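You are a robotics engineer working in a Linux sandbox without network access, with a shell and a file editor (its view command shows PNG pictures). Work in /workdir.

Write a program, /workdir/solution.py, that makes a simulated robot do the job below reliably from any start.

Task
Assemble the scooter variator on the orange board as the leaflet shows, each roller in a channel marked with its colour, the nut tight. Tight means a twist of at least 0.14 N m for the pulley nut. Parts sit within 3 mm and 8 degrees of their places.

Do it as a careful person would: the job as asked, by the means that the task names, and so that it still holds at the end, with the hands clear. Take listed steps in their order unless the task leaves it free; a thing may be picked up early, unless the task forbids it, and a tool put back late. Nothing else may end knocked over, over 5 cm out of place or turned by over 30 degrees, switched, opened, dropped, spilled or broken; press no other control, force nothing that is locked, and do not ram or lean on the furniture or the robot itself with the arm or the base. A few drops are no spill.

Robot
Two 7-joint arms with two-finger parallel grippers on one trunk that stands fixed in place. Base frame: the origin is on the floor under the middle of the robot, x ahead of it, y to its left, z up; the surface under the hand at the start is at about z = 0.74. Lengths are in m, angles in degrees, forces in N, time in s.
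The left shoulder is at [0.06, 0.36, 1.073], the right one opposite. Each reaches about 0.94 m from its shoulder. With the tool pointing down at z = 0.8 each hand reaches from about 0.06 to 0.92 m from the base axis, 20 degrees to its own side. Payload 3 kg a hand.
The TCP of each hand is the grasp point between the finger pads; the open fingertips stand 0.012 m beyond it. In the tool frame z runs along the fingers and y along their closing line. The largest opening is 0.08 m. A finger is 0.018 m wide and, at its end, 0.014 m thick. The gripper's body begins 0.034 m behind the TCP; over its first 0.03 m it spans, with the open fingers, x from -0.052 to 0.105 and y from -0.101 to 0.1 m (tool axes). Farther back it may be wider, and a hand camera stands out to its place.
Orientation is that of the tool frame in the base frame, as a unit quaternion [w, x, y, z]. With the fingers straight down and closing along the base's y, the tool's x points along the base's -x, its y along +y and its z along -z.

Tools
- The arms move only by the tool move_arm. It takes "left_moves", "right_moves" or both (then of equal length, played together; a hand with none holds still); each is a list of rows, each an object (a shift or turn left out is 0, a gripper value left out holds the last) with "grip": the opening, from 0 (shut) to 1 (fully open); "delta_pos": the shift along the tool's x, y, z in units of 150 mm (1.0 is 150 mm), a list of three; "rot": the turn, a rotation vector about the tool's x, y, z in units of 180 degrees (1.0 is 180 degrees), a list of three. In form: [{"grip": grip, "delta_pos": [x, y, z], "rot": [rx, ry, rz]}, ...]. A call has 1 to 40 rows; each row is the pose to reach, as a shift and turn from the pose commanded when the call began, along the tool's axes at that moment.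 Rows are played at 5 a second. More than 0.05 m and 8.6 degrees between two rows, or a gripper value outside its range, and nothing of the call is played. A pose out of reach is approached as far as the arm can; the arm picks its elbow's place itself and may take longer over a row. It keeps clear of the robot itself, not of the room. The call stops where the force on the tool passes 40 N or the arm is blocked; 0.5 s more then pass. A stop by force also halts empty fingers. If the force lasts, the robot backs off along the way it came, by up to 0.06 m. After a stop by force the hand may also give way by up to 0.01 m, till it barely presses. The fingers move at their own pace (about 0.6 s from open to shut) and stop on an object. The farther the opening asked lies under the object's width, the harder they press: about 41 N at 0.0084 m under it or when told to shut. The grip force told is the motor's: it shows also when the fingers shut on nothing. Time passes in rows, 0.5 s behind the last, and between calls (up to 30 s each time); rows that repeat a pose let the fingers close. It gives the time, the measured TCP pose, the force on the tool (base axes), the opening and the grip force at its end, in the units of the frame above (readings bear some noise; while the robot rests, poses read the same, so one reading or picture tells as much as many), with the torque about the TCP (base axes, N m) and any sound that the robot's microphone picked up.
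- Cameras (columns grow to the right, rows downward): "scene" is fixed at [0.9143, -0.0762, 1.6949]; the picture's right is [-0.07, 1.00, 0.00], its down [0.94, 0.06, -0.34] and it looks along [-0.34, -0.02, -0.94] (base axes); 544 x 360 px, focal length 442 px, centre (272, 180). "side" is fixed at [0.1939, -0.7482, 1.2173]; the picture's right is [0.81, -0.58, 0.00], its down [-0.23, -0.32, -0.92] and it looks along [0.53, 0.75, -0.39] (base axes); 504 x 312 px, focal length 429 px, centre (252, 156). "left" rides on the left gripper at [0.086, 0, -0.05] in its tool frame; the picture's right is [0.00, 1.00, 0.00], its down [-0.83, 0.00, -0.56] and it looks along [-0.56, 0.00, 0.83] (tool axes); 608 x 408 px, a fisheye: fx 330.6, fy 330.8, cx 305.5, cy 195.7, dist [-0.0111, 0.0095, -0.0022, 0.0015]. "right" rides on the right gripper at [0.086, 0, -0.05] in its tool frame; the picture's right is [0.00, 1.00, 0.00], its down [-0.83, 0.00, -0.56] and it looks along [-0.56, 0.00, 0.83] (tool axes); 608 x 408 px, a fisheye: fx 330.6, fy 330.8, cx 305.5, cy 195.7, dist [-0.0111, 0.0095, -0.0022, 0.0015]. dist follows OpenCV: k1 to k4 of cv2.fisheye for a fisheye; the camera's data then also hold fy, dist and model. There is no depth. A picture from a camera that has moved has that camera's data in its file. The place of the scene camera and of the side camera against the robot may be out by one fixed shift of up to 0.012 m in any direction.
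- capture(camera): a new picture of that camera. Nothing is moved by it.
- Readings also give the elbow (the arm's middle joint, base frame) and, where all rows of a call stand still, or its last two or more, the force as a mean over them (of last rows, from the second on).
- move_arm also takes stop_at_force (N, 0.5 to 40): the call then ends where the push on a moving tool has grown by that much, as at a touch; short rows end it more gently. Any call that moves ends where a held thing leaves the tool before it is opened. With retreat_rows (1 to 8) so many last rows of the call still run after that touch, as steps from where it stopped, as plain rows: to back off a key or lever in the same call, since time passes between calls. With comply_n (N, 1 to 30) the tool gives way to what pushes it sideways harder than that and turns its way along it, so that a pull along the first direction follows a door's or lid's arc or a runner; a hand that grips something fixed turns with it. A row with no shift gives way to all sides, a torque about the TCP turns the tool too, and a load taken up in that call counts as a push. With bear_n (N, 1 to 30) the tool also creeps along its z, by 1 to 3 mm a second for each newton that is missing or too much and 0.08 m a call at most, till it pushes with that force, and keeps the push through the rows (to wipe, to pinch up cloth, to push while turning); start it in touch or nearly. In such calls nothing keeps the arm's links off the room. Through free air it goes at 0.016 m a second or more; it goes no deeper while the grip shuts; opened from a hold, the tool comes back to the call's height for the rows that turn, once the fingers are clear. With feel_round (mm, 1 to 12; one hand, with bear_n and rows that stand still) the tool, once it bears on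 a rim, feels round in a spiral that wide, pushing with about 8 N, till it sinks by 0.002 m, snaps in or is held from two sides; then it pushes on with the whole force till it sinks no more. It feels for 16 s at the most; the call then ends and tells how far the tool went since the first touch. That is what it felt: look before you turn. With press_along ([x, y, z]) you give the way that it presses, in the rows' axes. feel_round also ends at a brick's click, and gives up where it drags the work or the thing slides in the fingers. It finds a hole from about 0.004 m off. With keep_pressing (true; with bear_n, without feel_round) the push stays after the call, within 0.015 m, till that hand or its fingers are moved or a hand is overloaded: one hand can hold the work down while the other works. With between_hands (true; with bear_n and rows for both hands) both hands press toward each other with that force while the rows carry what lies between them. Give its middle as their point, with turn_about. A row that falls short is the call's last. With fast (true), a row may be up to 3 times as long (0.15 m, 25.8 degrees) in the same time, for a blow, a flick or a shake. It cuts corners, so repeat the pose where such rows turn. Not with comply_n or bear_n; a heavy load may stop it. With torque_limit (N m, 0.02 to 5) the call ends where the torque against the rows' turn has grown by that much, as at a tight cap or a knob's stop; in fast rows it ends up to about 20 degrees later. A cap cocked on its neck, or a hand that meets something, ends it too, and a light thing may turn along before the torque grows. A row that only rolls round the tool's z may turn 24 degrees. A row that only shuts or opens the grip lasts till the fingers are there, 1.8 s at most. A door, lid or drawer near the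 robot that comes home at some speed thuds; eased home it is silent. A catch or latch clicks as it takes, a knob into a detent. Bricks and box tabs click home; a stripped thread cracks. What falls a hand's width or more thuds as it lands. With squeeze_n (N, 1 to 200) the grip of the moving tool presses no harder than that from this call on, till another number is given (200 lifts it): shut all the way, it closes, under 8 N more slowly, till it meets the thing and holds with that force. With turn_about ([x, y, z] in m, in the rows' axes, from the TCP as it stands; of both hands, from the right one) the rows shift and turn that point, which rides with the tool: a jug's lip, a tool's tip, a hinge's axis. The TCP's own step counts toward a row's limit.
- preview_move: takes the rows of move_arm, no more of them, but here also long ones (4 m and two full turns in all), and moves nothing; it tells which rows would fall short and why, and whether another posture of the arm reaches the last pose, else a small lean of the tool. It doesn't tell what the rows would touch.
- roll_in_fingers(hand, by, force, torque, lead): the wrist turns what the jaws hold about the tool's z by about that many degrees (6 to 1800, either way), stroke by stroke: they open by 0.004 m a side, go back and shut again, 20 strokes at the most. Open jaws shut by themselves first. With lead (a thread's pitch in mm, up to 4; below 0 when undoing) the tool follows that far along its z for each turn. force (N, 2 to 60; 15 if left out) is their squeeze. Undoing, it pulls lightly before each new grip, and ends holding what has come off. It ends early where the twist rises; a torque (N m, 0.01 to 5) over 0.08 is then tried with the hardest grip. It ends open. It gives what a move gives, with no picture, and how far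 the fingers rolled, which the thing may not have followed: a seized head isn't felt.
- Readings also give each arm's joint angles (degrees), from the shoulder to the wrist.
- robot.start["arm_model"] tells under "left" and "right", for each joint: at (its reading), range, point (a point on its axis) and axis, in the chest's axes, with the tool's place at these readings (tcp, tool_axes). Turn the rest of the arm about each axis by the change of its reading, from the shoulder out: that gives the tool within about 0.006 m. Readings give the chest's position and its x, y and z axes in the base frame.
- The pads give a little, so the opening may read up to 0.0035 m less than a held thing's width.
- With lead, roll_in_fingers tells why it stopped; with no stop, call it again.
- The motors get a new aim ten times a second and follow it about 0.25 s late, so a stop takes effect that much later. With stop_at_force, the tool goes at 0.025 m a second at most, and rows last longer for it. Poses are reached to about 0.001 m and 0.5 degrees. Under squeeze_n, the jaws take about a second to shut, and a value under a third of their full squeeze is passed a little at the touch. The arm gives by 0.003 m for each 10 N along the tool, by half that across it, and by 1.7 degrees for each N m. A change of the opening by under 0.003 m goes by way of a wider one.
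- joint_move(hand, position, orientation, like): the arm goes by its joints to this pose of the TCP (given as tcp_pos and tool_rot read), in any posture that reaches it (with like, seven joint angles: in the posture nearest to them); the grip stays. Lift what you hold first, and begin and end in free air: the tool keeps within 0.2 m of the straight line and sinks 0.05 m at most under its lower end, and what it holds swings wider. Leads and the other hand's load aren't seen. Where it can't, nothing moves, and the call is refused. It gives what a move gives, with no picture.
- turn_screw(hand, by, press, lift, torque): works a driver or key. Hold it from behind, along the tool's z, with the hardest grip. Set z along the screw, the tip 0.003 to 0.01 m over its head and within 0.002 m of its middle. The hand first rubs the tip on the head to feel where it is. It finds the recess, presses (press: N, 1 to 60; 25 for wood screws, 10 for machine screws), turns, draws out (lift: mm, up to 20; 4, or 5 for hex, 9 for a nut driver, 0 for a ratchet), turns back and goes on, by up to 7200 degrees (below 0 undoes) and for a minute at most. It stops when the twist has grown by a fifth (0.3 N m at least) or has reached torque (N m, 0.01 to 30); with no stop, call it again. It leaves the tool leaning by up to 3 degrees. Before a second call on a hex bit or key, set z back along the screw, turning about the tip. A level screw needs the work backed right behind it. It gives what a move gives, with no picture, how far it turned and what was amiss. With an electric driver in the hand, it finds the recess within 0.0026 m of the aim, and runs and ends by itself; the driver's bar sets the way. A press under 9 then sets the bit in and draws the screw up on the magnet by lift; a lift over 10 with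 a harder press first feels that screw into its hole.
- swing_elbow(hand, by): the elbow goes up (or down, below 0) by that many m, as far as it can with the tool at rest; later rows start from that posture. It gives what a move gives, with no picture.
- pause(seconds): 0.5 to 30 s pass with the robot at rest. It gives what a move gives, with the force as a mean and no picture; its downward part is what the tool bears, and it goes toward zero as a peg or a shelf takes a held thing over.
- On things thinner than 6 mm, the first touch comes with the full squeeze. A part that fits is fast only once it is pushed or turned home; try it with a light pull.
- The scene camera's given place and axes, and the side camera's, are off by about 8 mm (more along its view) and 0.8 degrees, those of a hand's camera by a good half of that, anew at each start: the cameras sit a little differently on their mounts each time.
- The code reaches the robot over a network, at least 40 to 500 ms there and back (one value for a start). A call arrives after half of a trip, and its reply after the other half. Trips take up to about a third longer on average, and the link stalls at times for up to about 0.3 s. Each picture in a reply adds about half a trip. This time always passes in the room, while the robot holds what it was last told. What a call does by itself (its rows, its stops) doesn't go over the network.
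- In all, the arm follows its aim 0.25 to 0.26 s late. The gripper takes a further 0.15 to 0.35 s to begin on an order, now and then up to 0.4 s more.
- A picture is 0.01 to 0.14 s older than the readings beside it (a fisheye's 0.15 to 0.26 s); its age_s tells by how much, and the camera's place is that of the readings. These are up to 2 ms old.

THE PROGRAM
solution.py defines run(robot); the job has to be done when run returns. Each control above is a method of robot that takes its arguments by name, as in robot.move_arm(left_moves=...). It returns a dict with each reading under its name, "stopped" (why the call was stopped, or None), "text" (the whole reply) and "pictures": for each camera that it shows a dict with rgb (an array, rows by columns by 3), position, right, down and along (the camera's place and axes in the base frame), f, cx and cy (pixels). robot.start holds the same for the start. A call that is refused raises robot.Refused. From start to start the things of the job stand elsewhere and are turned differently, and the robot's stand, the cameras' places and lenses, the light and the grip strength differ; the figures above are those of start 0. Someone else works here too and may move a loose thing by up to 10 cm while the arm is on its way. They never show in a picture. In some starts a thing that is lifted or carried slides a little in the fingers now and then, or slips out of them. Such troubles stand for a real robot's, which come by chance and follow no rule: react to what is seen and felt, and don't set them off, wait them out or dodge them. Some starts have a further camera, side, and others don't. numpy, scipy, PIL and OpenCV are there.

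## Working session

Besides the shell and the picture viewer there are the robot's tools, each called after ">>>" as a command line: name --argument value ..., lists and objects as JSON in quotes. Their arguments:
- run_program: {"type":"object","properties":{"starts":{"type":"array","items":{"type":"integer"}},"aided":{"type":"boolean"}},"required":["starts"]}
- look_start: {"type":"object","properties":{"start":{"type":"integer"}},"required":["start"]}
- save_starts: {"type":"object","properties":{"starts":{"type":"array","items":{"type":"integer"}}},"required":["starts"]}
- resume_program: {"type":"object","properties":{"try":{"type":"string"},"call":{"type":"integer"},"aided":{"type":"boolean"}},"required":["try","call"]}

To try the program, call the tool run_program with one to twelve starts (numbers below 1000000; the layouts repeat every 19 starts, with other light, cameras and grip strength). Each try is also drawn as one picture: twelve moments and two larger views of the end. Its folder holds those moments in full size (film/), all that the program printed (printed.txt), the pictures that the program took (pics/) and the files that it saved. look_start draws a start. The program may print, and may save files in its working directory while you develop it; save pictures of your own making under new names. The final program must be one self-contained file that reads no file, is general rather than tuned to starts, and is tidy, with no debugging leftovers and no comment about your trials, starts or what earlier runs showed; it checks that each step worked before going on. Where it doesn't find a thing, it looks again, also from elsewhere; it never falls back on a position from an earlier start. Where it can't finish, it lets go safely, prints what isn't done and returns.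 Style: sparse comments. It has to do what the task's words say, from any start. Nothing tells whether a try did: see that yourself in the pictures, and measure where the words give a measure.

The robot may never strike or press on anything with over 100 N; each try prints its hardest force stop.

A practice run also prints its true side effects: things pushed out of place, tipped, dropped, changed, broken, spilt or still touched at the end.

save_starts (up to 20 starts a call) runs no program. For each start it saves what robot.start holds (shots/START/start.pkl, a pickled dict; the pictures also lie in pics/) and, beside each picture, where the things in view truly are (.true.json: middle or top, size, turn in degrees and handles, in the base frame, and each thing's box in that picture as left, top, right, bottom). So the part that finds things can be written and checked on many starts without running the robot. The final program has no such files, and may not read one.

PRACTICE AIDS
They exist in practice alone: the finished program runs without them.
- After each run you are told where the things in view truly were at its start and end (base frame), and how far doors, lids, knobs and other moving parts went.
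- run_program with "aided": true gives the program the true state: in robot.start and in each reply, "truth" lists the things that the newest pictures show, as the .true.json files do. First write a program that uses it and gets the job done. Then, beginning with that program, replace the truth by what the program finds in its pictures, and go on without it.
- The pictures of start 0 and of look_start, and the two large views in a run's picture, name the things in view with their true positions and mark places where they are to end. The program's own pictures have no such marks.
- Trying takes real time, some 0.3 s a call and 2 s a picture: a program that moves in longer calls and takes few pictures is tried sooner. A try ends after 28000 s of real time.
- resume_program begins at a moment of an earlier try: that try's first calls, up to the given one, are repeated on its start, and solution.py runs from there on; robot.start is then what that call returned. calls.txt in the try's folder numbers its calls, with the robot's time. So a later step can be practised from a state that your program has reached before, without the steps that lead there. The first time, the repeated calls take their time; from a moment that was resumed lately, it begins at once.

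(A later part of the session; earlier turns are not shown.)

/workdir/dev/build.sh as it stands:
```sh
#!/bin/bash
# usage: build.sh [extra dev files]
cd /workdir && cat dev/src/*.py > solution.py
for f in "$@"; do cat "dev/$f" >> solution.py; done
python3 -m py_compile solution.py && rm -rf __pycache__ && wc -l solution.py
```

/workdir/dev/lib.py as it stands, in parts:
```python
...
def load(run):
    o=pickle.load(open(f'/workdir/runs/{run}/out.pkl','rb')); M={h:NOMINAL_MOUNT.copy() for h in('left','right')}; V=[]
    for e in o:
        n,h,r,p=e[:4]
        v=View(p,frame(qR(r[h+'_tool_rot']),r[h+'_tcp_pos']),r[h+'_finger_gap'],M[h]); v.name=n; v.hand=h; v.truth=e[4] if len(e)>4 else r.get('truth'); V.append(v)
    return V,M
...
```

```bash
cd /workdir/dev; cat src/9_*.py; cat hook.py; cat x3.py
```

```text
# ---------------------------------------------------------------- the job

PITCH = 1.5 * MM


def squared(held, plan):
    """A part's pose in the tool's frame, once the closing fingers have centred it and turned it square."""
    R = swing(held[:3, :3] @ plan.closing, Y) @ held[:3, :3]
    return frame(R, (held[0, 3], inverse(plan.grip)[1, 3], held[2, 3]))


class Job(Bench):
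    # ---- taking a part

    def plan(self, parts, seats, arms):
        """The best plan that takes one of the parts to a seat, or failing that, to a free spot."""
        terrains = [(part, self.terrain(without=part)) for part in parts]
        plans = [seating_plan(arm, part, terrain, self.pulley, seats) for part, terrain in terrains for arm in arms if seats]
        if not any(plans):
            plans = [staging_plan(arm, part, terrain) for part, terrain in terrains for arm in arms]
        return min(filter(None, plans), key=lambda plan: plan.cost + distance(plan.arm.pose, plan.part.pose), default=None)

    def corner(self, part, arms, gives=(0, 8, 16, 24)):
        """A plan for a part that no plain grip reaches; if need be, the hand brushes the clutter."""
        arm = min(arms, key=lambda arm: np.linalg.norm(part.place - arm.shoulder))
        for give in gives:
            plan = corner_plan(arm, part, self.terrain(without=part, give=give))
            if plan and plan.room > (-MM if give == 24 else 2.5 * MM):
                return plan
        return None

    def choose(self, seats):
        """A plan for the next part of this step, or for a neighbour that is in its way."""
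        parts = [part for part in self.loose if part.kind is seats[0].kind]
        plan = self.plan(parts, seats, self.arms)
        for part in parts:
            plan = plan or self.corner(part, self.arms, gives=[0])
        for part, other in sorted(product(parts, self.loose), key=lambda pair: distance(pair[0].pose, pair[1].pose)):
            if other not in parts and distance(part.pose, other.pose) < 0.07 + other.shape.radius:
                plan = plan or self.plan([other], [], self.arms)
        for part in parts:
            plan = plan or self.corner(part, self.arms, gives=(8, 16, 24))
        if not plan:
            self.doubt(parts[0], "lies where there is no room to grip it")
        return plan

    def doubt(self, part, reason):
        self.loose.remove(part)
        self.phantoms.append(part)
        raise Trouble(f"the {part.kind.name} {reason}", part.place)

    def refit(self, part, views):
        others = self.bodies(without=part)
        fit = refine(part.shape, part.pose, views, others)
        for tilted in (False, True):
            if fit.quality < CERTAIN:
                fit = max(fit, identify(part.kind, part.place, views, others, tilted), key=lambda f: f.evidence)
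        latest = refine(part.shape, fit.pose, views[-1:], others, widths=(1.5,), spread=LOOSE / 100)
        if fit.quality < LIKELY or latest.count > 20 and latest.quality < 0.33:
            self.doubt(part, "isn't where it was")
        part.pose = part.kind.tidy(part.kind.like(fit.pose, part.pose))

    def hover(self, plan, seats):
        """Looks at the part from the side and from over the grip, and plans anew till the two agree."""
        arm, part, views = plan.arm, plan.part, []
        for _ in range(3):
            expected, before = part.pose @ plan.grip, part.pose
            over = shifted(expected, 0.045 * Z)
            eye = (over @ arm.mount)[:3, 3]
            blind = Terrain(self.clutter, []).shades(part.place, eye)
            if not views:
                views.append(self.glance(arm, part.place, [] if blind else [eye], near=over))
            if blind:
                views += self.glances(part.place, 1, views, near=over)
            else:
                self.travel(arm, over, plan.opening)
                views.append(arm.look())
            self.refit(part, views)
            if plan.room is not None and distance(part.pose, before) < 2.5 * MM and twist_between(part.pose, before) < 7:
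                plan.grip = inverse(part.pose) @ shifted(expected, (part.pose - before)[:3, 3])
                return plan
            plan = self.plan([part], seats if part.kind is seats[0].kind else [], [arm]) or self.corner(part, [arm])
            if not plan:
                break
            if distance(part.pose @ plan.grip, expected) < 0.015 and twist_between(part.pose @ plan.grip, expected) < 18:
                return plan
        raise Trouble(f"there is no room to grip the {part.kind.name}")

    def straddle(self, plan):
        """Brings the open fingers down round the part."""
        arm, part = plan.arm, plan.part
        tool = part.pose @ plan.grip
        top = apply(part.pose, part.shape.sparse_cloud)[:, 2].max()
        above = shifted(tool, (top + 3 * MM - apply(tool, finger_cloud(round(plan.opening / MM)))[:, 2].min()) * Z)
        if distance(arm.aim, shifted(tool, 0.045 * Z)) > 0.016 or twist_between(arm.aim, tool) > 19:
            self.travel(arm, shifted(tool, 0.045 * Z), plan.opening)
        arm.go([shifted(tool, 0.045 * Z), above], gap=plan.opening, **({} if plan.room is None else {"stop_at_force": 10}))
        arm.align(above, within=(1, np.clip((plan.opening - plan.width) / MM / 8, 0.4, 1), 1.5))
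        stopped = arm.slide((tool - arm.pose)[2, 3] * Z, step=3 * MM, stop_at_force=5)
        if stopped and distance(arm.pose, tool) > 2.5 * MM:
            arm.failures.append(tool)
            raise Trouble(f"the fingers met something beside the {part.kind.name}", part.place)
        if not stopped:
            arm.align(tool, within=(0.9, 1, 0.6))

    def take(self, plan):
        arm, part = plan.arm, plan.part
        arm.grip(0)
        if abs(arm.gap - plan.width) > 7 * MM:
            arm.grip(plan.opening)
            arm.failures.append(arm.aim)
            self.doubt(part, "wasn't between the fingers")
        arm.load = Part(part.kind, squared(inverse(arm.pose) @ part.pose, plan))
        arm.regrip = plan.room is not None
        self.loose.remove(part)
        arm.go([shifted(arm.aim, 0.02 * Z)], step=0.01)

    # ---- putting it in place

    def check_load(self, arm, view):
        """Corrects the held part's pose by the view, and tells whether it has slid in the fingers."""
        load, others = arm.load, self.bodies()
        held = view.tool @ load.pose
        options = dict(axes=view.tool[:3, :3], spread=np.array([0.2 * MM, 0.03 * MM, MM, 0.002, 0.02, 0.002]))
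        fit = refine(load.shape, held, [view], others, **options)
        if fit.quality < CERTAIN:
            slides = [view.tool @ frame(turn(Y, tilt), (x * MM, 0, z * MM) + load.pose[:3, 3]) @ frame(load.pose[:3, :3])
                      for x, z, tilt in product((-4, 0, 4), (-3, 0, 3, 6), (-20, -10, 0, 10, 20))]
            other = best_fit(load.shape, slides, [view], others, **dict(options, spread=options["spread"] * (5, 1, 2, 1, 4, 1)))
            if other.quality > max(fit.quality + 0.15, CERTAIN) and other.count > 0.7 * fit.count:
                fit = other
        if fit.quality < LIKELY:
            return False
        load.pose = inverse(view.tool) @ fit.pose
        return distance(fit.pose, held) > 1.5 * MM or twist_between(fit.pose, held) > 4

    def deliver(self, arm, seats):
        load, seat = arm.load, None
        centred = load.kind is not PULLEY_NUT or abs(load.place[0]) < 1.8 * MM
        if load.kind is seats[0].kind and centred and not arm.regrip:
            _, goal, seat = delivery(arm, load.kind, inverse(load.pose), arm.gap, self.pulley, seats, self.terrain())
        if seat:
            self.put(arm, seat, goal)
        else:
            self.stage(arm)

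    def put(self, arm, seat, goal):
        kind = seat.kind

        def tool_at(height, outward=0.0, aside=0.0):
            """The tool's pose with the part so far over its seat, outward of it, and to the side, round the shaft."""
            pose = shifted(goal, height * Z + outward * unit(goal[:3, 3] * (1, 1, 0)))
            return self.pulley @ frame(turn(Z, np.degrees(aside / 0.045))) @ pose @ inverse(arm.load.pose)

        def height():
            return (arm.pose - tool_at(0))[:3, 3] @ self.pulley[:3, 2]

        terrain = self.terrain()
        entry = next(h for h in np.arange(release_height(tool_at(0), arm.gap, terrain) + 3 * MM, 0.3, MM / 2)
                     if terrain.room(apply(tool_at(h) @ arm.load.pose, kind.shape.sparse_cloud), 3) > 2 * MM)
        inward = -1.5 * MM * (kind is SLIDE_GUIDE)
        for aside in np.array([0, 0, 0.7, -0.7, 1.4, -1.4]) * MM:
            self.travel(arm, tool_at(entry + 12 * MM))
            view = arm.look()
            slid = self.check_load(arm, view)
            if not self.refit_pulley(view):
                before = self.pulley
                self.find_pulley_again()
                if distance(before, self.pulley) > 4 * MM:
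                    return
                self.travel(arm, tool_at(entry + 12 * MM))
            if slid:
                return
            arm.align(tool_at(entry, inward, aside), within=kind.within)
            if kind is PULLEY_NUT:
                return self.start_nut(arm, seat)
            up = self.pulley[:3, 2]
            release = release_height(tool_at(0), arm.gap, self.terrain())
            release += 4 * MM if kind is DRIVE_SLEEVE else -MM if release < MM else 0
            stages = [(3.5 * MM, inward), (3.5 * MM, 0.3 * MM)] if inward else []
            path = [tool_at(*stage, aside) for stage in stages + [(release, 0.3 * MM * bool(inward))]]
            bias = (arm.aim - tool_at(entry, inward, aside))[:3, 3]
            arm.follow([shifted(pose, bias - up * (bias @ up)) for pose in path], step=2.5 * MM, stop_at_force=6)
            for size in (1, 1.4, 1.8, 2.2) * (kind in (DRIVE_SLEEVE, RAMP_PLATE, THICK_WASHER)):
                if height() > kind.drop:
                    self.coax(arm, size)
            if height() < kind.drop + np.clip(release + 1.2 * MM - kind.drop, 0, 2 * MM):
                if height() < release - 0.5 * MM:
                    arm.slide((release - height()) * up)
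                break
            arm.go([tool_at(entry + 12 * MM)], step=0.01)
        else:
            arm.regrip = True
            raise Trouble(f"the {kind.name} jams over its seat")
        self.let_go(arm, up)
        self.confirm(arm, seat)

    def confirm(self, arm, seat):
        place, views = (self.pulley @ seat.pose)[:3, 3], [arm.look()]
        self.refit_pulley(views[0])
        seat.filled = self.is_seated(seat, views)
        if not seat.filled:
            views += self.glances(place, 1, views, reach=0.14, tilts=(15, 30))
            seat.filled = self.is_seated(seat, views)
        if not seat.filled:
            raise Trouble(f"the {seat.kind.name} isn't seen in its seat", place)

    def coax(self, arm, size):
        """Bears lightly on a part that has caught on an edge, and works it about on the shaft."""
        held = inverse(self.pulley) @ arm.aim
        poses = [self.pulley @ frame(turn(Z, 1.2 * size * np.sin(a)), 0.6 * size * MM * np.sin([2 * a, 3 * a, 0])) @ held
                 for a in np.linspace(0, 2 * np.pi, 19)]
        arm.follow(poses, bear_n=4, press_along=(-held[2, :3]).tolist())

    def start_nut(self, arm, seat):
        arm.slide(-0.014 * self.pulley[:3, 2], step=2 * MM, stop_at_force=4)
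        for size in (0.8, 1.2, 1.6, 0):
            height = (inverse(self.pulley) @ arm.pose @ arm.load.pose)[2, 3]
            if height < SHAFT_TOP + 2.5 * MM:
                arm.load = None
                return self.screw_down(arm, seat, height)
            if size:
                self.coax(arm, size)
        raise Trouble("the nut doesn't sit on the shaft's tip")

    def screw_down(self, arm, seat, height):
        """Rolls the nut down from that height till it is tight, and keeps the fingers on it as it goes."""
        up, home = self.pulley[:3, 2], seat.pose[2, 3]
        for _ in range(10):
            rolled, self.nut_tight = arm.roll(720, np.clip((height - home) / 2, 0.2 * MM, PITCH) / MM)
            height = max(home, height - PITCH * rolled / 360)
            if self.nut_tight:
                break
            R = swing(arm.aim[:3, 2], -up) @ arm.aim[:3, :3]
            arm.align(frame(R, apply(self.pulley, (height - 3.8 * MM + FINGERTIP) * Z)), within=0.7)
        self.let_go(arm, up)
        self.confirm(arm, seat)

    def let_go(self, arm, up=Z):
        arm.load, arm.regrip = None, False
        arm.grip(arm.gap + SLACK + 1.5 * MM)
        arm.go([shifted(arm.aim, 0.015 * up)], step=0.008)
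        arm.go([shifted(arm.aim, 0.035 * up)], gap=0.06)

    def stage(self, arm):
        """Puts the held part down on a free spot."""
        load, terrain = arm.load, self.terrain()
        place = free_spot(terrain, arm.aim[:3, 3])
        _, goal = set_down(arm, load.kind, inverse(load.pose), arm.gap, place, terrain)
        tool = arm.twisted(place + 0.05 * Z, 0) if goal is None else goal @ inverse(load.pose)
        tool = shifted(tool, -terrain.clearance(tool, arm.gap, 1, load) * Z * (goal is None))
        self.travel(arm, shifted(tool, 0.04 * Z))
        arm.follow([tool], step=5 * MM, stop_at_force=4)
        if arm.pose[2, 3] > tool[2, 3] + 4 * MM:
            low, high = cells(place - 0.03), cells(place + 0.03)
            self.clutter[low[0]:high[0], low[1]:high[1]] = place[2] + (arm.pose - tool)[2, 3]
            raise Trouble(f"something lies where the {load.kind.name} was to be put down")
        self.loose.append(Part(load.kind, arm.pose @ load.pose))
        self.let_go(arm)

    # ---- the whole of it

    def back_off(self):
        for arm in self.arms:
            if arm.pose[2, 3] < TABLE + 0.15:
                arm.follow([shifted(arm.aim, 0.03 * Z)], step=0.01)

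    def fetch(self, seats):
        plan = self.hover(self.choose(seats), seats)
        self.straddle(plan)
        local = inverse(self.pulley) @ plan.part.pose
        if plan.part.kind is PULLEY_NUT and np.hypot(*local[:2, 3]) < 2.5 * MM:
            self.loose.remove(plan.part)
            self.screw_down(plan.arm, seats[0], local[2, 3])
        else:
            self.take(plan)

    def advance(self, seats, trouble):
        """Does the next thing toward filling these seats."""
        if trouble:
            self.back_off()
        holder = next((arm for arm in self.arms if arm.load), None)
        if holder:
            self.deliver(holder, seats)
        elif seats and trouble and trouble.place is not None:
            self.look_around(trouble.place, seats)
        elif seats and any(part.kind is seats[0].kind for part in self.loose):
            self.fetch(seats)
        else:
            self.survey()
            if seats and seats[0].kind in self.missing():
                self.search_pulley(seats[0].kind, self.inspect(seats))

    def persist(self, done, step=()):
        trouble = None
        for _ in range(14 + 8 * len(step)):
            if done():
                return
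            try:
                self.advance([seat for seat in step if not seat.filled], trouble)
                trouble = None
            except Trouble as error:
                print(f"{error}; trying again")
                trouble = error
        if not done():
            raise Stuck(trouble or "a step keeps going wrong")

    def assemble(self):
        self.persist(lambda: self.steps)
        for step in self.steps:
            self.persist(lambda: all(seat.filled for seat in step), step)

    def finish(self):
        """Empties the hands and takes them clear."""
        for arm in self.arms:
            with suppress(Trouble):
                if arm.load:
                    self.stage(arm)
            with suppress(Trouble):
                if arm.load:
                    arm.slide(-0.3 * Z, stop_at_force=4)
                    self.let_go(arm)
            with suppress(Trouble):
                self.park(arm)


def run(robot):
    job = Job(robot)
    try:
        job.assemble()
        print("the variator is assembled and the nut is tight")
    except Exception as reason:
        undone = Counter(seat.kind.name for seat in job.seats if not seat.filled)
        print(f"not finished ({reason}); not fitted: {dict(undone) or 'any part'}")
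    job.finish()


# ================= DEV
import pickle, time, json, traceback, sys
NAMES={'yellow roller':YELLOW_ROLLER,'blue roller':BLUE_ROLLER,'drive sleeve':DRIVE_SLEEVE,'slide guide':SLIDE_GUIDE,'ramp plate':RAMP_PLATE,'thick washer':THICK_WASHER,'pulley nut':PULLEY_NUT}
SHAPES={id(PULLEY):'pulley',id(GUIDE):'guide',id(PLATE):'plate',id(NUT):'nut',id(BOARD):'board',id(ROLLER):'roller',id(SLEEVE):'sleeve',id(WASHER):'washer'}
np.set_printoptions(precision=1,suppress=True,linewidth=170)
cv2.setNumThreads(1)
VIEWS=[]; SPY=[None]; JOB=[None]
LOGF=open('log.txt','w')
def log(*a): print(*a,file=LOGF,flush=True)
def pp(T): return f"{np.round(T[:3,3]*1000,1)} r{np.round(np.degrees(rotation_vector(T[:3,:3])),1)}"
def vn(views): return ','.join(str(getattr(v,'n','?')) for v in views[-4:])
def stamp(): return f"#{SPY[0].n} t={SPY[0].t:.0f} cpu={time.process_time():.0f}"
def true_near(place):
    T=[t for t in (SPY[0].truth or []) if 'centre' in t]
    if not T: return ''
    t=min(T,key=lambda t:np.linalg.norm(np.array(t['centre'])-place))
    return f"<{t['name']} {(np.array(t['centre'])-place)*1000} tilt {t.get('tilt')}>"
class Spy:
    def __init__(s,r): s._r=r; s.start=r.start; s.Refused=r.Refused; s.n=0; s.t=0; s.truth=r.start.get('truth'); SPY[0]=s
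    def __getattr__(s,k):
        f=getattr(s._r,k)
        def g(**kw):
            try: r=f(**kw)
            except s.Refused as e:
                log('  REFUSED',k,e); raise
            s.n+=1; s.t=r.get('time') or s.t; s.last=r
            if 'truth' in r: s.truth=r['truth']
            h='left' if 'left_moves' in kw or kw.get('hand')=='left' else 'right'
            if k=='roll_in_fingers': log(f'  #{s.n} roll lead={kw["lead"]:.2f} rolled={r.get("fingers rolled")} z={r[h+"_tcp_pos"][2]*1000:.1f} gap={r[h+"_finger_gap"]} {r["stopped"]}')
            elif r.get('stopped') or 'bear_n' in kw or k=='joint_move': log(f'  #{s.n} {k} stopped={str(r["stopped"])[:60]} F={r.get(h+"_contact_force")} gap={r.get(h+"_finger_gap")} at {r.get(h+"_tcp_pos")}')
            if 'out of reach' in r.get('text',''): log('  REACH',[l for l in r['text'].split('\n') if 'reach' in l],r[h+'_joint angles'])
            return r
        return g
def wrap(owner,name,after=None,before=None):
    f=getattr(owner,name) if owner else globals()[name]
    def g(*a,**k):
        if before: before(*a,**k)
        r=f(*a,**k)
        if after: after(r,*a,**k)
        return r
    if owner: setattr(owner,name,g)
    else: globals()[name]=g
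def _look(v,s):
    VIEWS.append(dict(pic=f'{SPY[0].n+1:03d}_{s.side}.png',f=v.focal,c=v.centre,dist=v.dist,tool=v.tool,gap=s.gap,side=s.side,mount=v.mount.copy(),truth=SPY[0].truth,
        pulley=JOB[0].pulley,board=JOB[0].board,loose=[(p.kind.name,p.pose) for p in JOB[0].loose],filled=[q.filled for q in JOB[0].seats],seats=[q.pose for q in JOB[0].seats],load=s.load and (s.load.kind.name,s.load.pose))); v.n=len(VIEWS)-1
    if v.n%10==0: pickle.dump(VIEWS,open('views.pkl','wb'))
wrap(Arm,'look',_look)
def _refine(f,shape,start,views,*a,**k):
    c=sys._getframe(2).f_code.co_name
    if c in('check_load','refit_pulley','refit','survey'): log(f'  {c} v{vn(views)} q={f.quality:.2f} n={f.count} d={pp(inverse(start)@f.pose)}')
wrap(None,'refine',_refine)
def _best(f,shape,poses,views,*a,**k):
    c=sys._getframe(2).f_code.co_name
    if c in('is_seated','check_load'): log(f'  {c} {SHAPES.get(id(shape))} v{vn(views)} q={f.quality:.2f} n={f.count} local={(inverse(JOB[0].pulley)@f.pose)[:3,3]*1000} d={distance(f.pose,poses[0])*1000:.1f} {true_near(f.pose[:3,3])}')
wrap(None,'best_fit',_best)
wrap(None,'recognise',lambda r,place,views,others,kinds,support=None,**k: log(f'  recognise {place[:2]*1000} v{vn(views)} {k.get("tilted","")} -> {r[0] and r[0].kind.name} q={r[1]:.2f} {true_near(r[0].place if r[0] else place)}'))
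wrap(None,'find_pulley',lambda f,views,*a,**k: log(f'  find_pulley v{vn(views)} q={f.quality:.2f} n={f.count} {pp(f.pose)}'))
wrap(None,'calibrate',lambda r,*a: log(f'  calibrate err={r[2]:.2f} doubt={r[3]*1000:.2f} mount {pp(inverse(NOMINAL_MOUNT)@r[0])} pulley {pp(r[1])}'))
wrap(None,'make_seats',lambda r,c: log('  channels',c))
wrap(None,'find_board',lambda r,*c: log(f'  board q={r.quality:.2f}',pp(r.pose)))
wrap(Bench,'add',lambda r,s,p: log(f'  ADD {p.kind.name} {pp(p.pose)} {"" if p in s.loose else "REJECTED"}'))
wrap(Bench,'search',lambda r,s,*a: log(f'SEARCHED {stamp()} missing',{k.name:n for k,n in s.missing().items()}))
for n in('survey','find_pulley_again','inspect'): wrap(Bench,n,before=lambda s,*a,n=n: log(n.upper(),stamp()))
wrap(Bench,'look_around',before=lambda s,p,*a: log('LOOK_AROUND',stamp(),p*1000))
def _plan(p): return f'{p.part.kind.name} {p.arm.side} at {p.part.place*1000} cost {p.cost:.1f} width {p.width*1000:.1f} open {p.opening*1000:.1f} lean {lean(p.part.pose@p.grip):.0f} twist {p.arm.twist(p.part.pose@p.grip):.0f}'
wrap(Job,'choose',lambda p,*a: log('CHOOSE',stamp(),_plan(p)))
wrap(Job,'hover',lambda p,*a: log('  hover',_plan(p),true_near(p.part.place)))
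wrap(Job,'take',lambda r,s,p: log(f'  took gap {p.arm.gap*1000:.1f} load {p.arm.load.pose[:3,3]*1000}'))
wrap(Job,'put',before=lambda s,arm,seat,goal: log('PUT',stamp(),seat.kind.name,goal[:3,3]*1000))
wrap(Job,'stage',before=lambda s,arm: log('STAGE',stamp(),arm.load.kind.name))
def _let(s,arm,*a):
    if arm.load: log(f'  let_go at local {(inverse(s.pulley)@arm.pose@arm.load.pose)[:3,3]*1000} gap {arm.gap*1000:.1f}')
wrap(Job,'let_go',before=_let)
_align=Arm.align
def align(s,T,**k):
    n=s.robot.n; _align(s,T,**k); log(f"  align {s.robot.n-n} err {(inverse(T)@s.pose)[:3,3]*1000}")
Arm.align=align
_init=Trouble.__init__
def init(s,m,place=None):
    _init(s,m,place)
    if 'clear view' in m: return log('  noview')
    NT[0]+=1; log('TROUBLE',stamp(),m,None if place is None else place*1000)
    if 'out of reach' in m: log('   ',SPY[0].last.get('text','')[:900].replace('\n',' | '))
NT=[0]; CAP_T,CAP_N=1700,9
_adv=Job.advance
def advance(s,*a):
    if SPY[0].t>CAP_T or NT[0]>=CAP_N: raise Stuck('DEV CAP')
    _adv(s,*a)
Job.advance=advance
wrap(None,'background',lambda g,*a: np.savez_compressed('ground.npz',g=g))
Trouble.__init__=init
wrap(Job,'__init__',lambda r,s,*a: JOB.__setitem__(0,s))
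_assemble=Job.assemble
def assemble(s):
    try: _assemble(s)
    except Exception:
        log(traceback.format_exc()); raise
Job.assemble=assemble
_run=run
def run(robot):
    try: _run(Spy(robot))
    finally:
        log('END',stamp()); pickle.dump(VIEWS,open('views.pkl','wb'))
from w6 import *
import os
class R: start=pickle.load(open('/workdir/shots/0/start.pkl','rb'))
def state(run,i):
    f=f'/workdir/dev/land_{run}.pkl'
    if not os.path.exists(f):
        b,V,T=setup(run); pickle.dump((b.ground.astype(np.float16),b.ground,b.clutter)[1:],open(f,'wb'))
    v=views2(run,[i])[i]; b=bench(v); b.ground,b.clutter=pickle.load(open(f,'rb')); b.phantoms=[]; b.arms=[Arm(R,s) for s in('left','right')]
    for a in b.arms: a.aim=a.rest
    L=b.loose; b.loose=[]; [b.add(p) for p in L]
    return b
if __name__=='__main__':
    b=state('021_start53',93); p=[p for p in b.loose if p.kind is SLIDE_GUIDE][0]; print(p.pose, b.board[:3,3])
    print([round((b.ground[cells(np.array([x,-.059]))]-TABLE)*1000) for x in np.arange(.85,.96,.005)])
    pl=b.plan([p],[],b.arms); print('plain',pl and (pl.cost,lean(p.pose@pl.grip)))
    for a in b.arms:
        T=b.terrain(without=p); pl=corner_plan(a,p,T)
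        if pl: t=p.pose@pl.grip; print(a.side,pl.room,pl.cost,lean(t),t[:3,2],a.headroom(t,T),a.wrist(t))
        else: print(a.side,None)
```

```bash
cd /workdir; python3 - <<'E'
from PIL import Image
import glob
fs=sorted(glob.glob('runs/021_start53/film/*'))
print(fs)
im=[Image.open('start0/pics/000_scene.png'),Image.open('start0/pics/000_side.png')]
W=Image.new('RGB',(2*544+2*504,720))
W.paste(im[0].resize((1088,720)),(0,0)); W.paste(im[1].resize((1008,624)),(1088,0)); W.save('/tmp/a.png')
E
cd dev; ./build.sh hook.py; time python3 x3.py
```

```text
['runs/021_start53/film/00_0s.png', 'runs/021_start53/film/01_34s.png', 'runs/021_start53/film/02_61s.png', 'runs/021_start53/film/03_128s.png', 'runs/021_start53/film/04_189s.png', 'runs/021_start53/film/05_267s.png', 'runs/021_start53/film/06_354s.png', 'runs/021_start53/film/07_497s.png', 'runs/021_start53/film/08_616s.png', 'runs/021_start53/film/09_846s.png', 'runs/021_start53/film/10_992s.png', 'runs/021_start53/film/11_1106s.png']
2171 solution.py
[[-0.07  1.    0.02  0.88]
 [ 1.    0.07  0.02 -0.06]
 [ 0.02  0.02 -1.    0.75]
 [ 0.    0.    0.    1.  ]] [ 0.73 -0.05  0.75]
[12, 12, 12, 12, 0, 0, 0, 0, 0, 0, 0, 0, 6, 14, 23, 32, 40, 49, 58, 66, 75, 83]
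plain None
left None
right None
real	0m27.243s
user	0m25.795s
sys	0m0.705s
```

View /tmp/a.png

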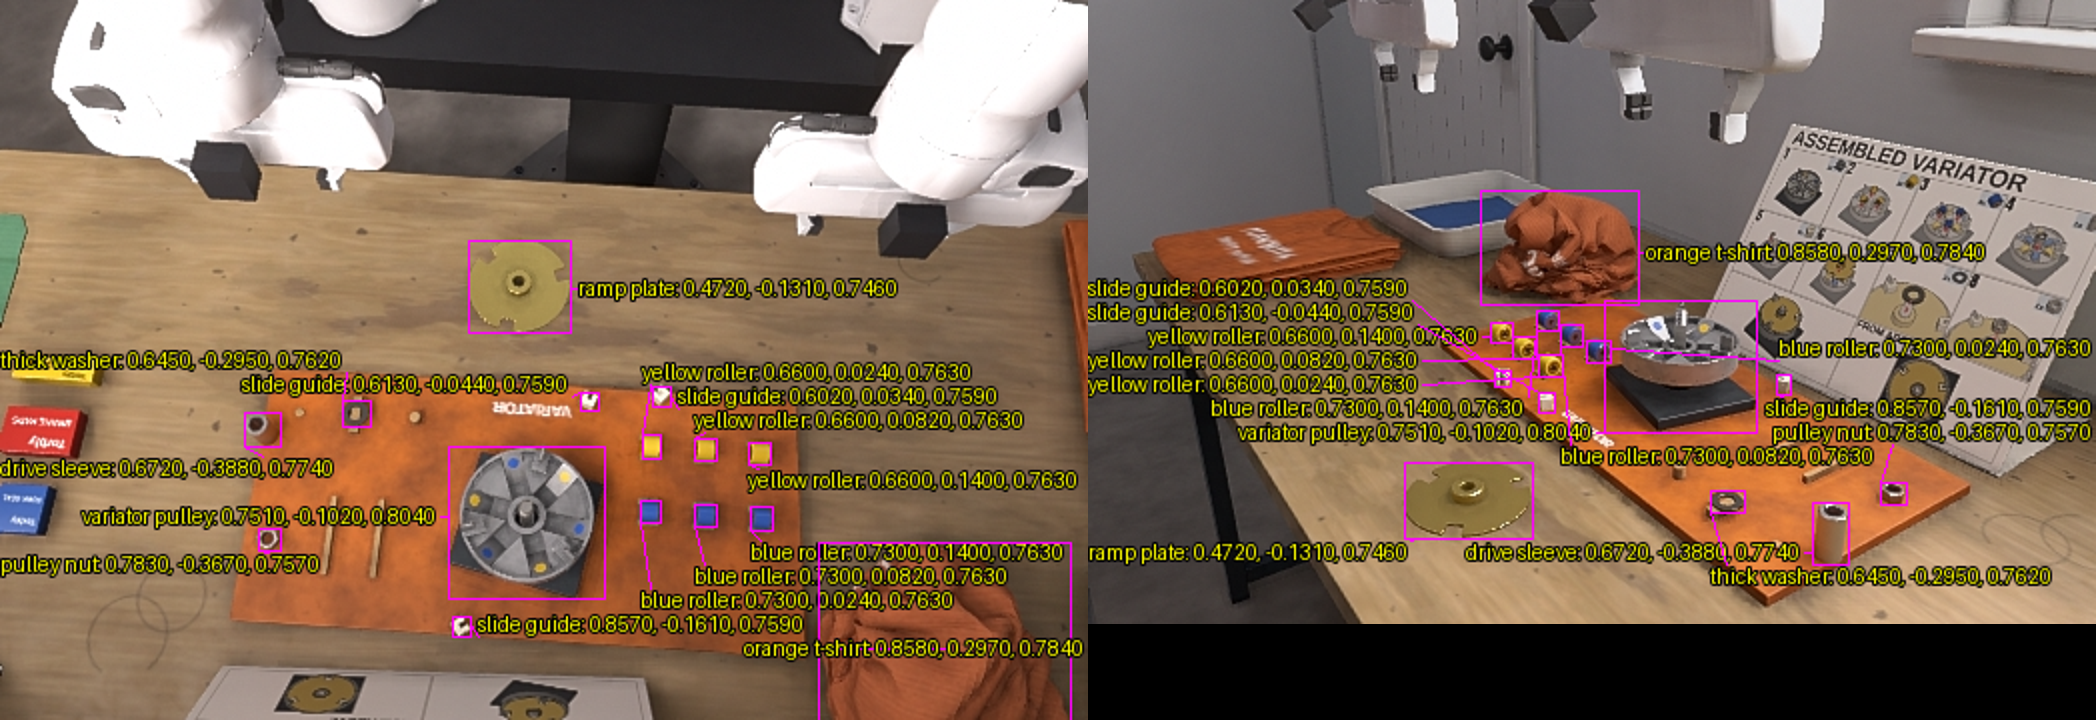

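```bash
cd /workdir; python3 - <<'E'
from PIL import Image
import glob
fs=sorted(glob.glob('runs/021_start53/film/*'))
ims=[Image.open(f) for f in fs]
print(ims[0].size)
w,h=ims[0].size
W=Image.new('RGB',(3*w,2*h))
for k,i in enumerate([1,2,3,8,9,10]): W.paste(ims[i],((k%3)*w,(k//3)*h))
W.thumbnail((1900,1300)); W.save('/tmp/a.png')
E
grep -n "TROUBLE\|stopped" runs/021_start53/log.txt | tail -20; python3 - <<'E'
import pickle
s=pickle.load(open('/workdir/shots/0/start.pkl','rb'))
import pprint; pprint.pprint(s['arm_model'],width=200,compact=True)
E
```

```text
(640, 400)
10:  #63 joint_move stopped=None F=[-0.6, 0.1, 0.8] gap=0.0002 at [0.4398, 0.4802, 1.0696]
221:TROUBLE #354 t=718 cpu=195 the drive sleeve isn't seen in its seat [591.6 -81.2 800.2]
228:  #369 joint_move stopped=None F=[0.4, 1.4, -0.4] gap=0.0 at [0.4399, -0.48, 1.0695]
257:  #419 joint_move stopped=None F=[0.5, 0.3, -0.4] gap=0.0599 at [0.4401, 0.4798, 1.0705]
261:  #427 move_arm stopped=stopped in row 5 (right hand): the arm was blocked (forearm  F=[0.7, 0.1, 0.6] gap=0.0271 at [0.8879, -0.0603, 0.8015]
262:TROUBLE #427 t=865 cpu=200 the right arm was stopped: stopped in row 5 (right hand): the arm was blocked (forearm on something outside); the commanded pose is now the measured one [887.9 -60.3 801.5]
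269:  #445 move_arm stopped=stopped in row 4 (right hand): the arm was blocked (forearm  F=[0.2, -0.4, 0.4] gap=0.0272 at [0.8805, -0.0598, 0.7976]
270:TROUBLE #445 t=898 cpu=202 the right arm was stopped: stopped in row 4 (right hand): the arm was blocked (forearm on something outside); the commanded pose is now the measured one [880.5 -59.8 797.6]
277:  #463 move_arm stopped=stopped in row 5 (right hand): the arm was blocked (forearm  F=[-0.9, 0.6, -0.1] gap=0.0269 at [0.888, -0.0609, 0.7995]
278:TROUBLE #463 t=930 cpu=205 the right arm was stopped: stopped in row 5 (right hand): the arm was blocked (forearm on something outside); the commanded pose is now the measured one [888.  -60.9 799.5]
285:  #481 move_arm stopped=stopped in row 5 (right hand): the arm was blocked (forearm  F=[-0.4, -0.2, -1.6] gap=0.0271 at [0.8887, -0.0635, 0.7977]
286:TROUBLE #481 t=964 cpu=207 the right arm was stopped: stopped in row 5 (right hand): the arm was blocked (forearm on something outside); the commanded pose is now the measured one [888.7 -63.5 797.7]
293:  #499 move_arm stopped=stopped in row 5 (right hand): the arm was blocked (forearm  F=[-0.7, 0.7, -0.6] gap=0.0269 at [0.8893, -0.0601, 0.7981]
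294:TROUBLE #499 t=996 cpu=209 the right arm was stopped: stopped in row 5 (right hand): the arm was blocked (forearm on something outside); the commanded pose is now the measured one [889.3 -60.1 798.1]
301:  #517 move_arm stopped=stopped in row 5 (right hand): the arm was blocked (forearm  F=[-0.1, 0.0, -0.8] gap=0.0272 at [0.8857, -0.0592, 0.7992]
302:TROUBLE #517 t=1030 cpu=211 the right arm was stopped: stopped in row 5 (right hand): the arm was blocked (forearm on something outside); the commanded pose is now the measured one [885.7 -59.2 799.2]
309:  #535 move_arm stopped=stopped in row 5 (right hand): the arm was blocked (forearm  F=[-1.0, 0.4, 0.3] gap=0.0269 at [0.887, -0.0613, 0.798]
310:TROUBLE #535 t=1062 cpu=213 the right arm was stopped: stopped in row 5 (right hand): the arm was blocked (forearm on something outside); the commanded pose is now the measured one [887.  -61.3 798. ]
317:  #553 move_arm stopped=stopped in row 5 (right hand): the arm was blocked (forearm  F=[0.4, -0.4, 0.0] gap=0.0269 at [0.8864, -0.0602, 0.799]
318:TROUBLE #553 t=1096 cpu=216 the right arm was stopped: stopped in row 5 (right hand): the arm was blocked (forearm on something outside); the commanded pose is now the measured one [886.4 -60.2 799. ]
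{'left': {'at': [18.03, -1.43, 4.57, 117.48, 0.12, 63.95, 22.54],
          'axis': [[0.0, 0.0, -1.0], [0.3095, 0.9509, 0.0], [0.0237, -0.0077, -0.9997], [0.3842, 0.9232, 0.002], [-0.8297, 0.3444, 0.4393], [0.3833, 0.9236, 0.0], [0.0001, -0.0001, 1.0]],
          'point': [[0.06, 0.36, 0.0], [0.06, 0.36, 0.0], [0.0525, 0.3624, 0.3159], [0.1287, 0.3307, 0.3179], [0.4807, 0.1844, 0.2234], [0.4807, 0.1844, 0.2234], [0.562, 0.1507, 0.1164]],
          'range': [[-164.0, 164.0], [-99.0, 99.0], [-164.0, 164.0], [6.0, 174.0], [-164.0, 164.0], [-33.0, 179.0], [-209.0, 119.0]],
          'slides': [False, False, False, False, False, False, False],
          'tcp': [0.5619, 0.1507, 0.0164],
          'tool_axes': [[-1.0, 0.0, 0.0001], [0.0, 1.0, 0.0001], [-0.0001, 0.0001, -1.0]]},
 'right': {'at': [1.86, -9.06, 4.1, 122.49, 0.7, 66.55, 5.63],
           'axis': [[0.0, 0.0, 1.0], [-0.0324, 0.9995, 0.0], [-0.1574, -0.0051, 0.9875], [-0.1029, 0.9946, -0.0113], [0.913, 0.09, -0.3979], [-0.0981, 0.9952, 0.0], [0.0, 0.0, -1.0]],
           'point': [[0.06, -0.36, 0.0], [0.06, -0.36, 0.0], [0.0103, -0.3616, 0.3121], [0.0913, -0.3531, 0.325], [0.4745, -0.3143, 0.2479], [0.4745, -0.3143, 0.2479], [0.562, -0.3057, 0.1409]],
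           'range': [[-164.0, 164.0], [-99.0, 99.0], [-164.0, 164.0], [6.0, 174.0], [-164.0, 164.0], [-33.0, 179.0], [-209.0, 119.0]],
           'slides': [False, False, False, False, False, False, False],
           'tcp': [0.562, -0.3057, 0.0409],
           'tool_axes': [[-1.0, 0.0, 0.0], [0.0, 1.0, 0.0], [0.0, 0.0, -1.0]]}}
```

View /tmp/a.png

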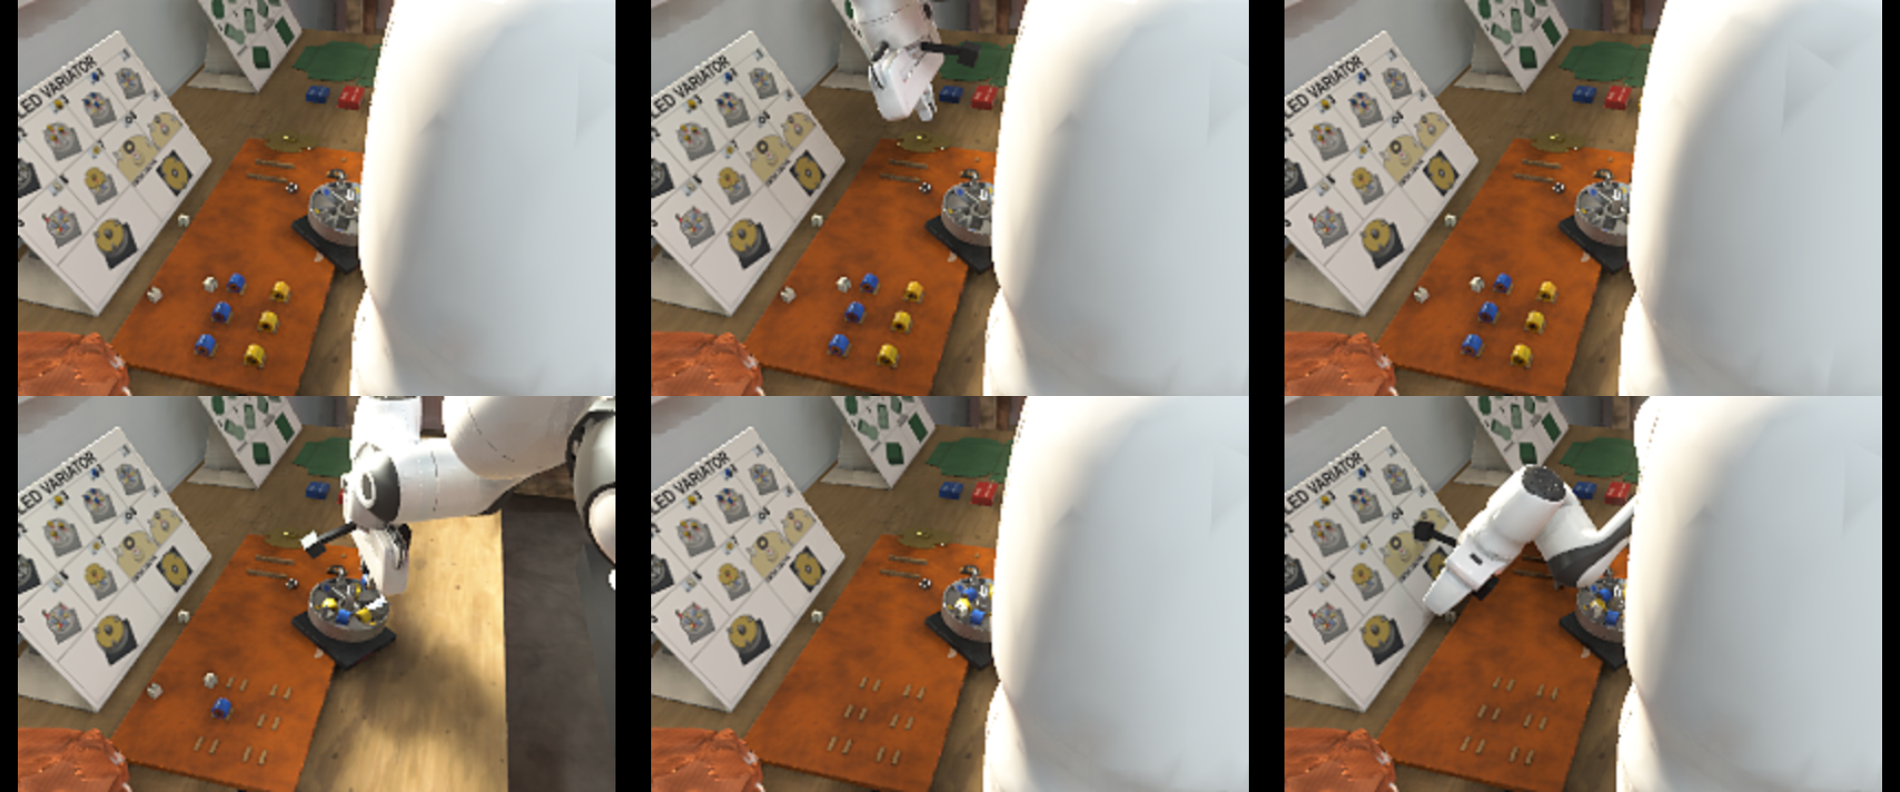

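```bash
cd /workdir/dev; cat x1.py; echo ------; cat x2.py; echo -----; cat v8.py; echo ----; cat sim1.py; cat ed.py; sed -n 255,275p ../runs/021_start53/log.txt; grep -n "4[12][0-9]" ../runs/021_start53/calls.txt | head -20
```

```text
from lib import *
class R: start=pickle.load(open('/workdir/shots/0/start.pkl','rb'))
A={s:Arm(R,s) for s in ('left','right')}
D=pickle.load(open('/workdir/runs/021_start53/views.pkl','rb'))
v=views2('021_start53',[94])[94]; b=bench(v); T=b.terrain(); a=A['right']
tool=frame(v.tool[:3,:3],(.8879,-.0603,.8015)); c,f,h=a.posture(tool); print(v.tool[:3,3],c+a.shoulder,f,h,b.hub,apply(b.pulley,.104*Z),a.headroom(tool,T),a.wrist(tool))
for p in b.bodies():
    if p.shape in(PULLEY,GUIDE):
        P=apply(p.pose,p.shape.sparse_cloud)-c-a.shoulder; L=np.c_[P@f,P@h,P@np.cross(f,h)]; k=np.hypot(L[:,2],np.maximum(np.abs(L[:,1])-.08,0)).argmin(); print(L[k]*1000)
out=[]
for run in glob.glob('/workdir/runs/021*'):
    D=pickle.load(open(run+'/views.pkl','rb')); g=np.load(run+'/ground.npz')['g']
    T=Terrain(g,[Body(PULLEY,D[-1]['pulley'])])
    for i,d in enumerate(D): out.append((round(float(A[d['side']].headroom(d['tool'],T))*1000),run[-2:],i))
print(sorted(out)[:30])
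------
from lib import *
import builtins
for run,ids,kind in (('021_start39',[95,96,97],DRIVE_SLEEVE),('021_start39',[99,100,101],DRIVE_SLEEVE),('021_start39',[99,100,101],SLIDE_GUIDE),('021_start40',[58,59,60],BLUE_ROLLER),('021_start40',[58,59,60],SLIDE_GUIDE)):
    V=views2(run,ids); V=[v for v in V if v]; b=bench(V[0]); b.phantoms=[]; t=time.time()
    heights = b.pulley[2, 3] + MM * np.array((51, 58, 65, 72)); out=[]
    for place,tilted in product([place for place in b.hub + level_shifts(0.05, 0.025) if np.linalg.norm(place - b.hub) < 0.06],(False,True)):
        part,q=recognise(place,V,b.bodies(),[kind],tilted=tilted,heights=heights)
        if q>.42: out.append((round(q,2),bool(cuts_into(part,b.pulley,b.bodies())),(inverse(b.pulley)@part.pose)[:3,3].round(3)*1000))
    print(run,kind.name,f'{time.time()-t:.0f}s',len(out),[o for o in sorted(out,key=lambda o:-o[0]) if not o[1]][:5],flush=True)
-----
from sim1 import *
from v1 import CASES
import os
def real(st):
    f=f'/workdir/dev/real{st}.pkl'
    if not os.path.exists(f):
        V=views2(f'019_start{st}',range(14))[:14]; D=pickle.load(open(f'/workdir/runs/019_start{st}/views.pkl','rb'))[-1]
        L=pickle.load(open(f'leaf{st}.pkl','rb')); pairs=[V[2:4][::-1],V[4:6][::-1],V[9:11],V[11:13]]
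        loose=pickle.load(open(f'/workdir/runs/019_start{st}/views.pkl','rb')); loose=max((d['loose'] for d in loose),key=len)
        pickle.dump((D['board'],L,background(pairs,D['pulley'],L),D['pulley'],loose),open(f,'wb'))
    b=world(st); b.board,L,b.clutter,b.pulley,loose=pickle.load(open(f,'rb')); b.ground=fixtures(b.board,L)
    for n,p in loose:
        for q in b.loose:
            if distance(p,q.pose)<.006 and q.kind.name==n: q.pose=p
    return b
if __name__=='__main__':
  print(len(NEAR_HAND))
  for st,p in CASES+[(10,(753,102,759))]:
    b=real(st); b.loose=[q for q in b.loose if 'roller' not in q.kind.name and (q.kind is not DRIVE_SLEEVE or p[2] in(756,774))]
    L=b.loose; b.loose=[]; [b.add(q) for q in L]
    part=min(b.loose,key=lambda q:np.linalg.norm(q.place*1000-p)); a=min(b.arms,key=lambda a:np.linalg.norm(a.shoulder-part.place))
    print(st,p,'plain',b.plan([part],[],b.arms) is not None)
    for give in (0,8,16,24):
        t0=time.time(); pl=corner_plan(a,part,b.terrain(without=part,give=give))
        if not pl: print('   none'); continue
        t=part.pose@pl.grip; print(f'   give {give} room {pl.room*1000:.1f} cost {pl.cost:.1f} off {inverse(pl.grip)[:3,3]*1000} slant {angle(pl.closing,pl.grip[:3,1]):.0f} lean {lean(t):.0f} z {t[:3,2]} roll {t[2,1]:.2f} cam {yawof(t):.0f} str {a.wrist(t)[0]:.3f} {time.time()-t0:.0f}s',flush=True)
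        if pl.room>.004: break
----
from lib import *
from t5 import things,NAMES
def part_of(t):
    k=NAMES[t['name']]; c=np.array(t['centre']); R=turn(Z,t['yaw']+(30 if k is RAMP_PLATE else 0))
    if k is RAMP_PLATE: c[2]-=.0065
    if t['tilt']>60: R=R@turn(X,90)
    return Part(k,k.tidy(frame(R,c)))
def world(st):
    class R: start=pickle.load(open(f'/workdir/shots/{st}/start.pkl','rb'))
    b=Job(R); T=things(st)
    for a in b.arms: a.aim=a.rest
    for t in T:
        if t['name'] in NAMES: b.loose.append(part_of(t))
        if t['name']=='variator pulley': b.pulley=frame(turn(Z,t['yaw']+270),np.array(t['centre'])-.052*Z)
        if t['name']=='thick washer': b.board=frame(EYE,(t['centre'][0]+.085,t['centre'][1]+.19,BOARD_TOP))
    g=grid(FLOOR_PLAN.xs,FLOOR_PLAN.ys).reshape(*FLOOR_PLAN.shape,2); B=b.board[:2,3]
    lf=[t for t in T if 'leaflet' in t['name'] or 'card' in t['name'] or 'sheet' in t['name']]; lf=[t for t in lf if abs(t['centre'][1]-B[1])<.2]
    c=lf[0]['centre'][:2] if lf else B+(.27,0)
    h=(g[...,0]-(c[0]-.096)+.008)*1.37; b.ground[:]=np.where((np.abs(g[...,1]-c[1])<.225)&(h>.032),TABLE+np.minimum(h,.27),TABLE)
    d=np.hypot((g[...,0]-B[0]-.128)/.11,(g[...,1]-B[1]-.40)/.085); b.ground[:]=np.maximum(b.ground,np.where(d<1,TABLE+.11*np.minimum(1,np.sqrt(np.maximum(1-d*d,0))*1.6+.3),TABLE))
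    b.clutter=b.ground; b.ground=fixtures(b.board,None); L=b.loose; b.loose=[]
    for p in L: b.add(p)
    b.steps=make_seats([330,90,210,30,150,270]); return b
def play(b):
    out=[]
    for step in b.steps:
        for n in range(10):
            seats=[s for s in step if not s.filled]
            if not seats: break
            try: p=b.choose(seats)
            except Trouble as e: out.append(f'FAIL {step[0].kind.name} {e.place*1000}'); b.loose.remove([q for q in b.loose if q.kind is step[0].kind][0]); seats[0].filled=True; continue
            b.loose.remove(p.part); k=p.part.kind; seat=None; held=inverse(p.grip)
            if k is step[0].kind and (k is not PULLEY_NUT or abs(held[0,3])<1.8*MM): _,goal,seat=delivery(p.arm,k,p.grip,p.width,b.pulley,seats,b.terrain())
            tag=f"{k.name.split()[0][0] if 'roller' in k.name else k.name.split()[-1][:2]}{p.arm.side[0].upper()}{lean(p.part.pose@p.grip):.0f}/{p.cost:.0f}"+('!' if p.opening-p.width<.006 else '')
            if seat: seat.filled=True; out.append(tag)
            else:
                T=b.terrain(); s=free_spot(T,p.part.place); _,goal=set_down(p.arm,k,p.grip,p.width,s,T)
                if goal is None: out.append('NOSET'); goal=shifted(p.part.pose,(s-p.part.place)*(1,1,0))
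                f=k.faces[(k.faces@-goal[2,:3]).argmax()]; goal=frame(swing(goal[:3,:3]@f,-Z)@goal[:3,:3],goal[:3,3]); goal=shifted(goal,(s[2]-apply(goal,k.shape.sparse_cloud)[:,2].min())*Z)
                b.loose.append(Part(k,k.tidy(goal))); out.append('STAGE:'+tag)
        else: out.append('LOOP')
    return out
if __name__=='__main__':
    for st in map(int,sys.argv[1:]):
        t=time.time(); print(st,*play(world(st)),f'{time.time()-t:.0f}s',flush=True)
def sub(path, a, b, n=1):
    path='/workdir/dev/src/'+[f for f in __import__('os').listdir('/workdir/dev/src') if f.startswith(str(path))][0]
    s=open(path).read()
    assert s.count(a)>=1, (path, a)
    assert n!=1 or s.count(a)==1, (path,a,s.count(a))
    open(path,'w').write(s.replace(a,b))
def cut(path,a,b,new):
    path='/workdir/dev/src/'+[f for f in __import__('os').listdir('/workdir/dev/src') if f.startswith(str(path))][0]
    s=open(path).read(); i=s.index(a); j=s.index(b,i+1) if b else len(s)
    open(path,'w').write(s[:i]+new+s[j:])
  is_seated guide v92 q=0.91 n=46 local=[-26.2  44.4  79.3] d=0.6 <slide guide [-0.1  0.4  0.3] tilt 7>
CHOOSE #416 t=831 cpu=199 slide guide right at [882.4 -58.7 746.9] cost 8.4 width 13.2 open 27.2 lean 41 twist 118
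  #419 joint_move stopped=None F=[0.5, 0.3, -0.4] gap=0.0599 at [0.4401, 0.4798, 1.0705]
  refit v93,94 q=0.68 n=99 d=[-0.1  0.1 -0.4] r[-0.1 -0.2 -0.5]
  refit v94 q=0.79 n=41 d=[ 0. -0. -0.] r[ 0. -0.  0.]
  hover slide guide right at [882.5 -58.8 747.2] cost 8.5 width 13.2 open 27.2 lean 41 twist 119 <slide guide [-0.5 -0.2 -0.2] tilt 0>
  #427 move_arm stopped=stopped in row 5 (right hand): the arm was blocked (forearm  F=[0.7, 0.1, 0.6] gap=0.0271 at [0.8879, -0.0603, 0.8015]
TROUBLE #427 t=865 cpu=200 the right arm was stopped: stopped in row 5 (right hand): the arm was blocked (forearm on something outside); the commanded pose is now the measured one [887.9 -60.3 801.5]
LOOK_AROUND #428 t=866 cpu=200 [887.9 -60.3 801.5]
SEARCHED #437 t=881 cpu=201 missing {}
CHOOSE #437 t=881 cpu=202 slide guide right at [882.5 -58.8 747.2] cost 16.1 width 13.2 open 27.2 lean 41 twist 119
  refit v98,99 q=0.70 n=97 d=[-0.  -0.   0.3] r[ 0.  -0.5 -0.4]
  refit v99 q=0.78 n=39 d=[ 0. -0. -0.] r[-0. -0.  0.]
  hover slide guide right at [882.5 -58.9 747. ] cost 16.1 width 13.2 open 27.2 lean 41 twist 120 <slide guide [-0.5 -0.1  0. ] tilt 0>
  #445 move_arm stopped=stopped in row 4 (right hand): the arm was blocked (forearm  F=[0.2, -0.4, 0.4] gap=0.0272 at [0.8805, -0.0598, 0.7976]
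TROUBLE #445 t=898 cpu=202 the right arm was stopped: stopped in row 4 (right hand): the arm was blocked (forearm on something outside); the commanded pose is now the measured one [880.5 -59.8 797.6]
LOOK_AROUND #446 t=899 cpu=202 [880.5 -59.8 797.6]
SEARCHED #455 t=913 cpu=203 missing {}
CHOOSE #455 t=913 cpu=204 slide guide right at [882.5 -58.9 747. ] cost 23.7 width 13.2 open 27.2 lean 41 twist 120
  refit v103,104 q=0.67 n=99 d=[ 0.  -0.2 -0.1] r[-0.1  0.9  0.2]
  refit v104 q=0.81 n=41 d=[ 0. -0. -0.] r[-0. -0.  0.]
166:166 413.9 s move_arm
167:167 419.4 s move_arm
168:168 420.6 s pause
169:169 420.7 s capture
170:170 424.2 s move_arm
171:171 425.4 s pause
172:172 425.5 s capture
410:410 823.3 s move_arm
411:411 825.7 s move_arm
412:412 827.4 s move_arm
413:413 828.4 s move_arm
414:414 829.8 s move_arm
415:415 830.9 s pause
416:416 831.1 s capture
417:417 839.0 s move_arm
418:418 840.8 s move_arm
419:419 845.9 s joint_move
420:420 852.6 s move_arm
421:421 853.8 s pause
422:422 853.9 s capture
```

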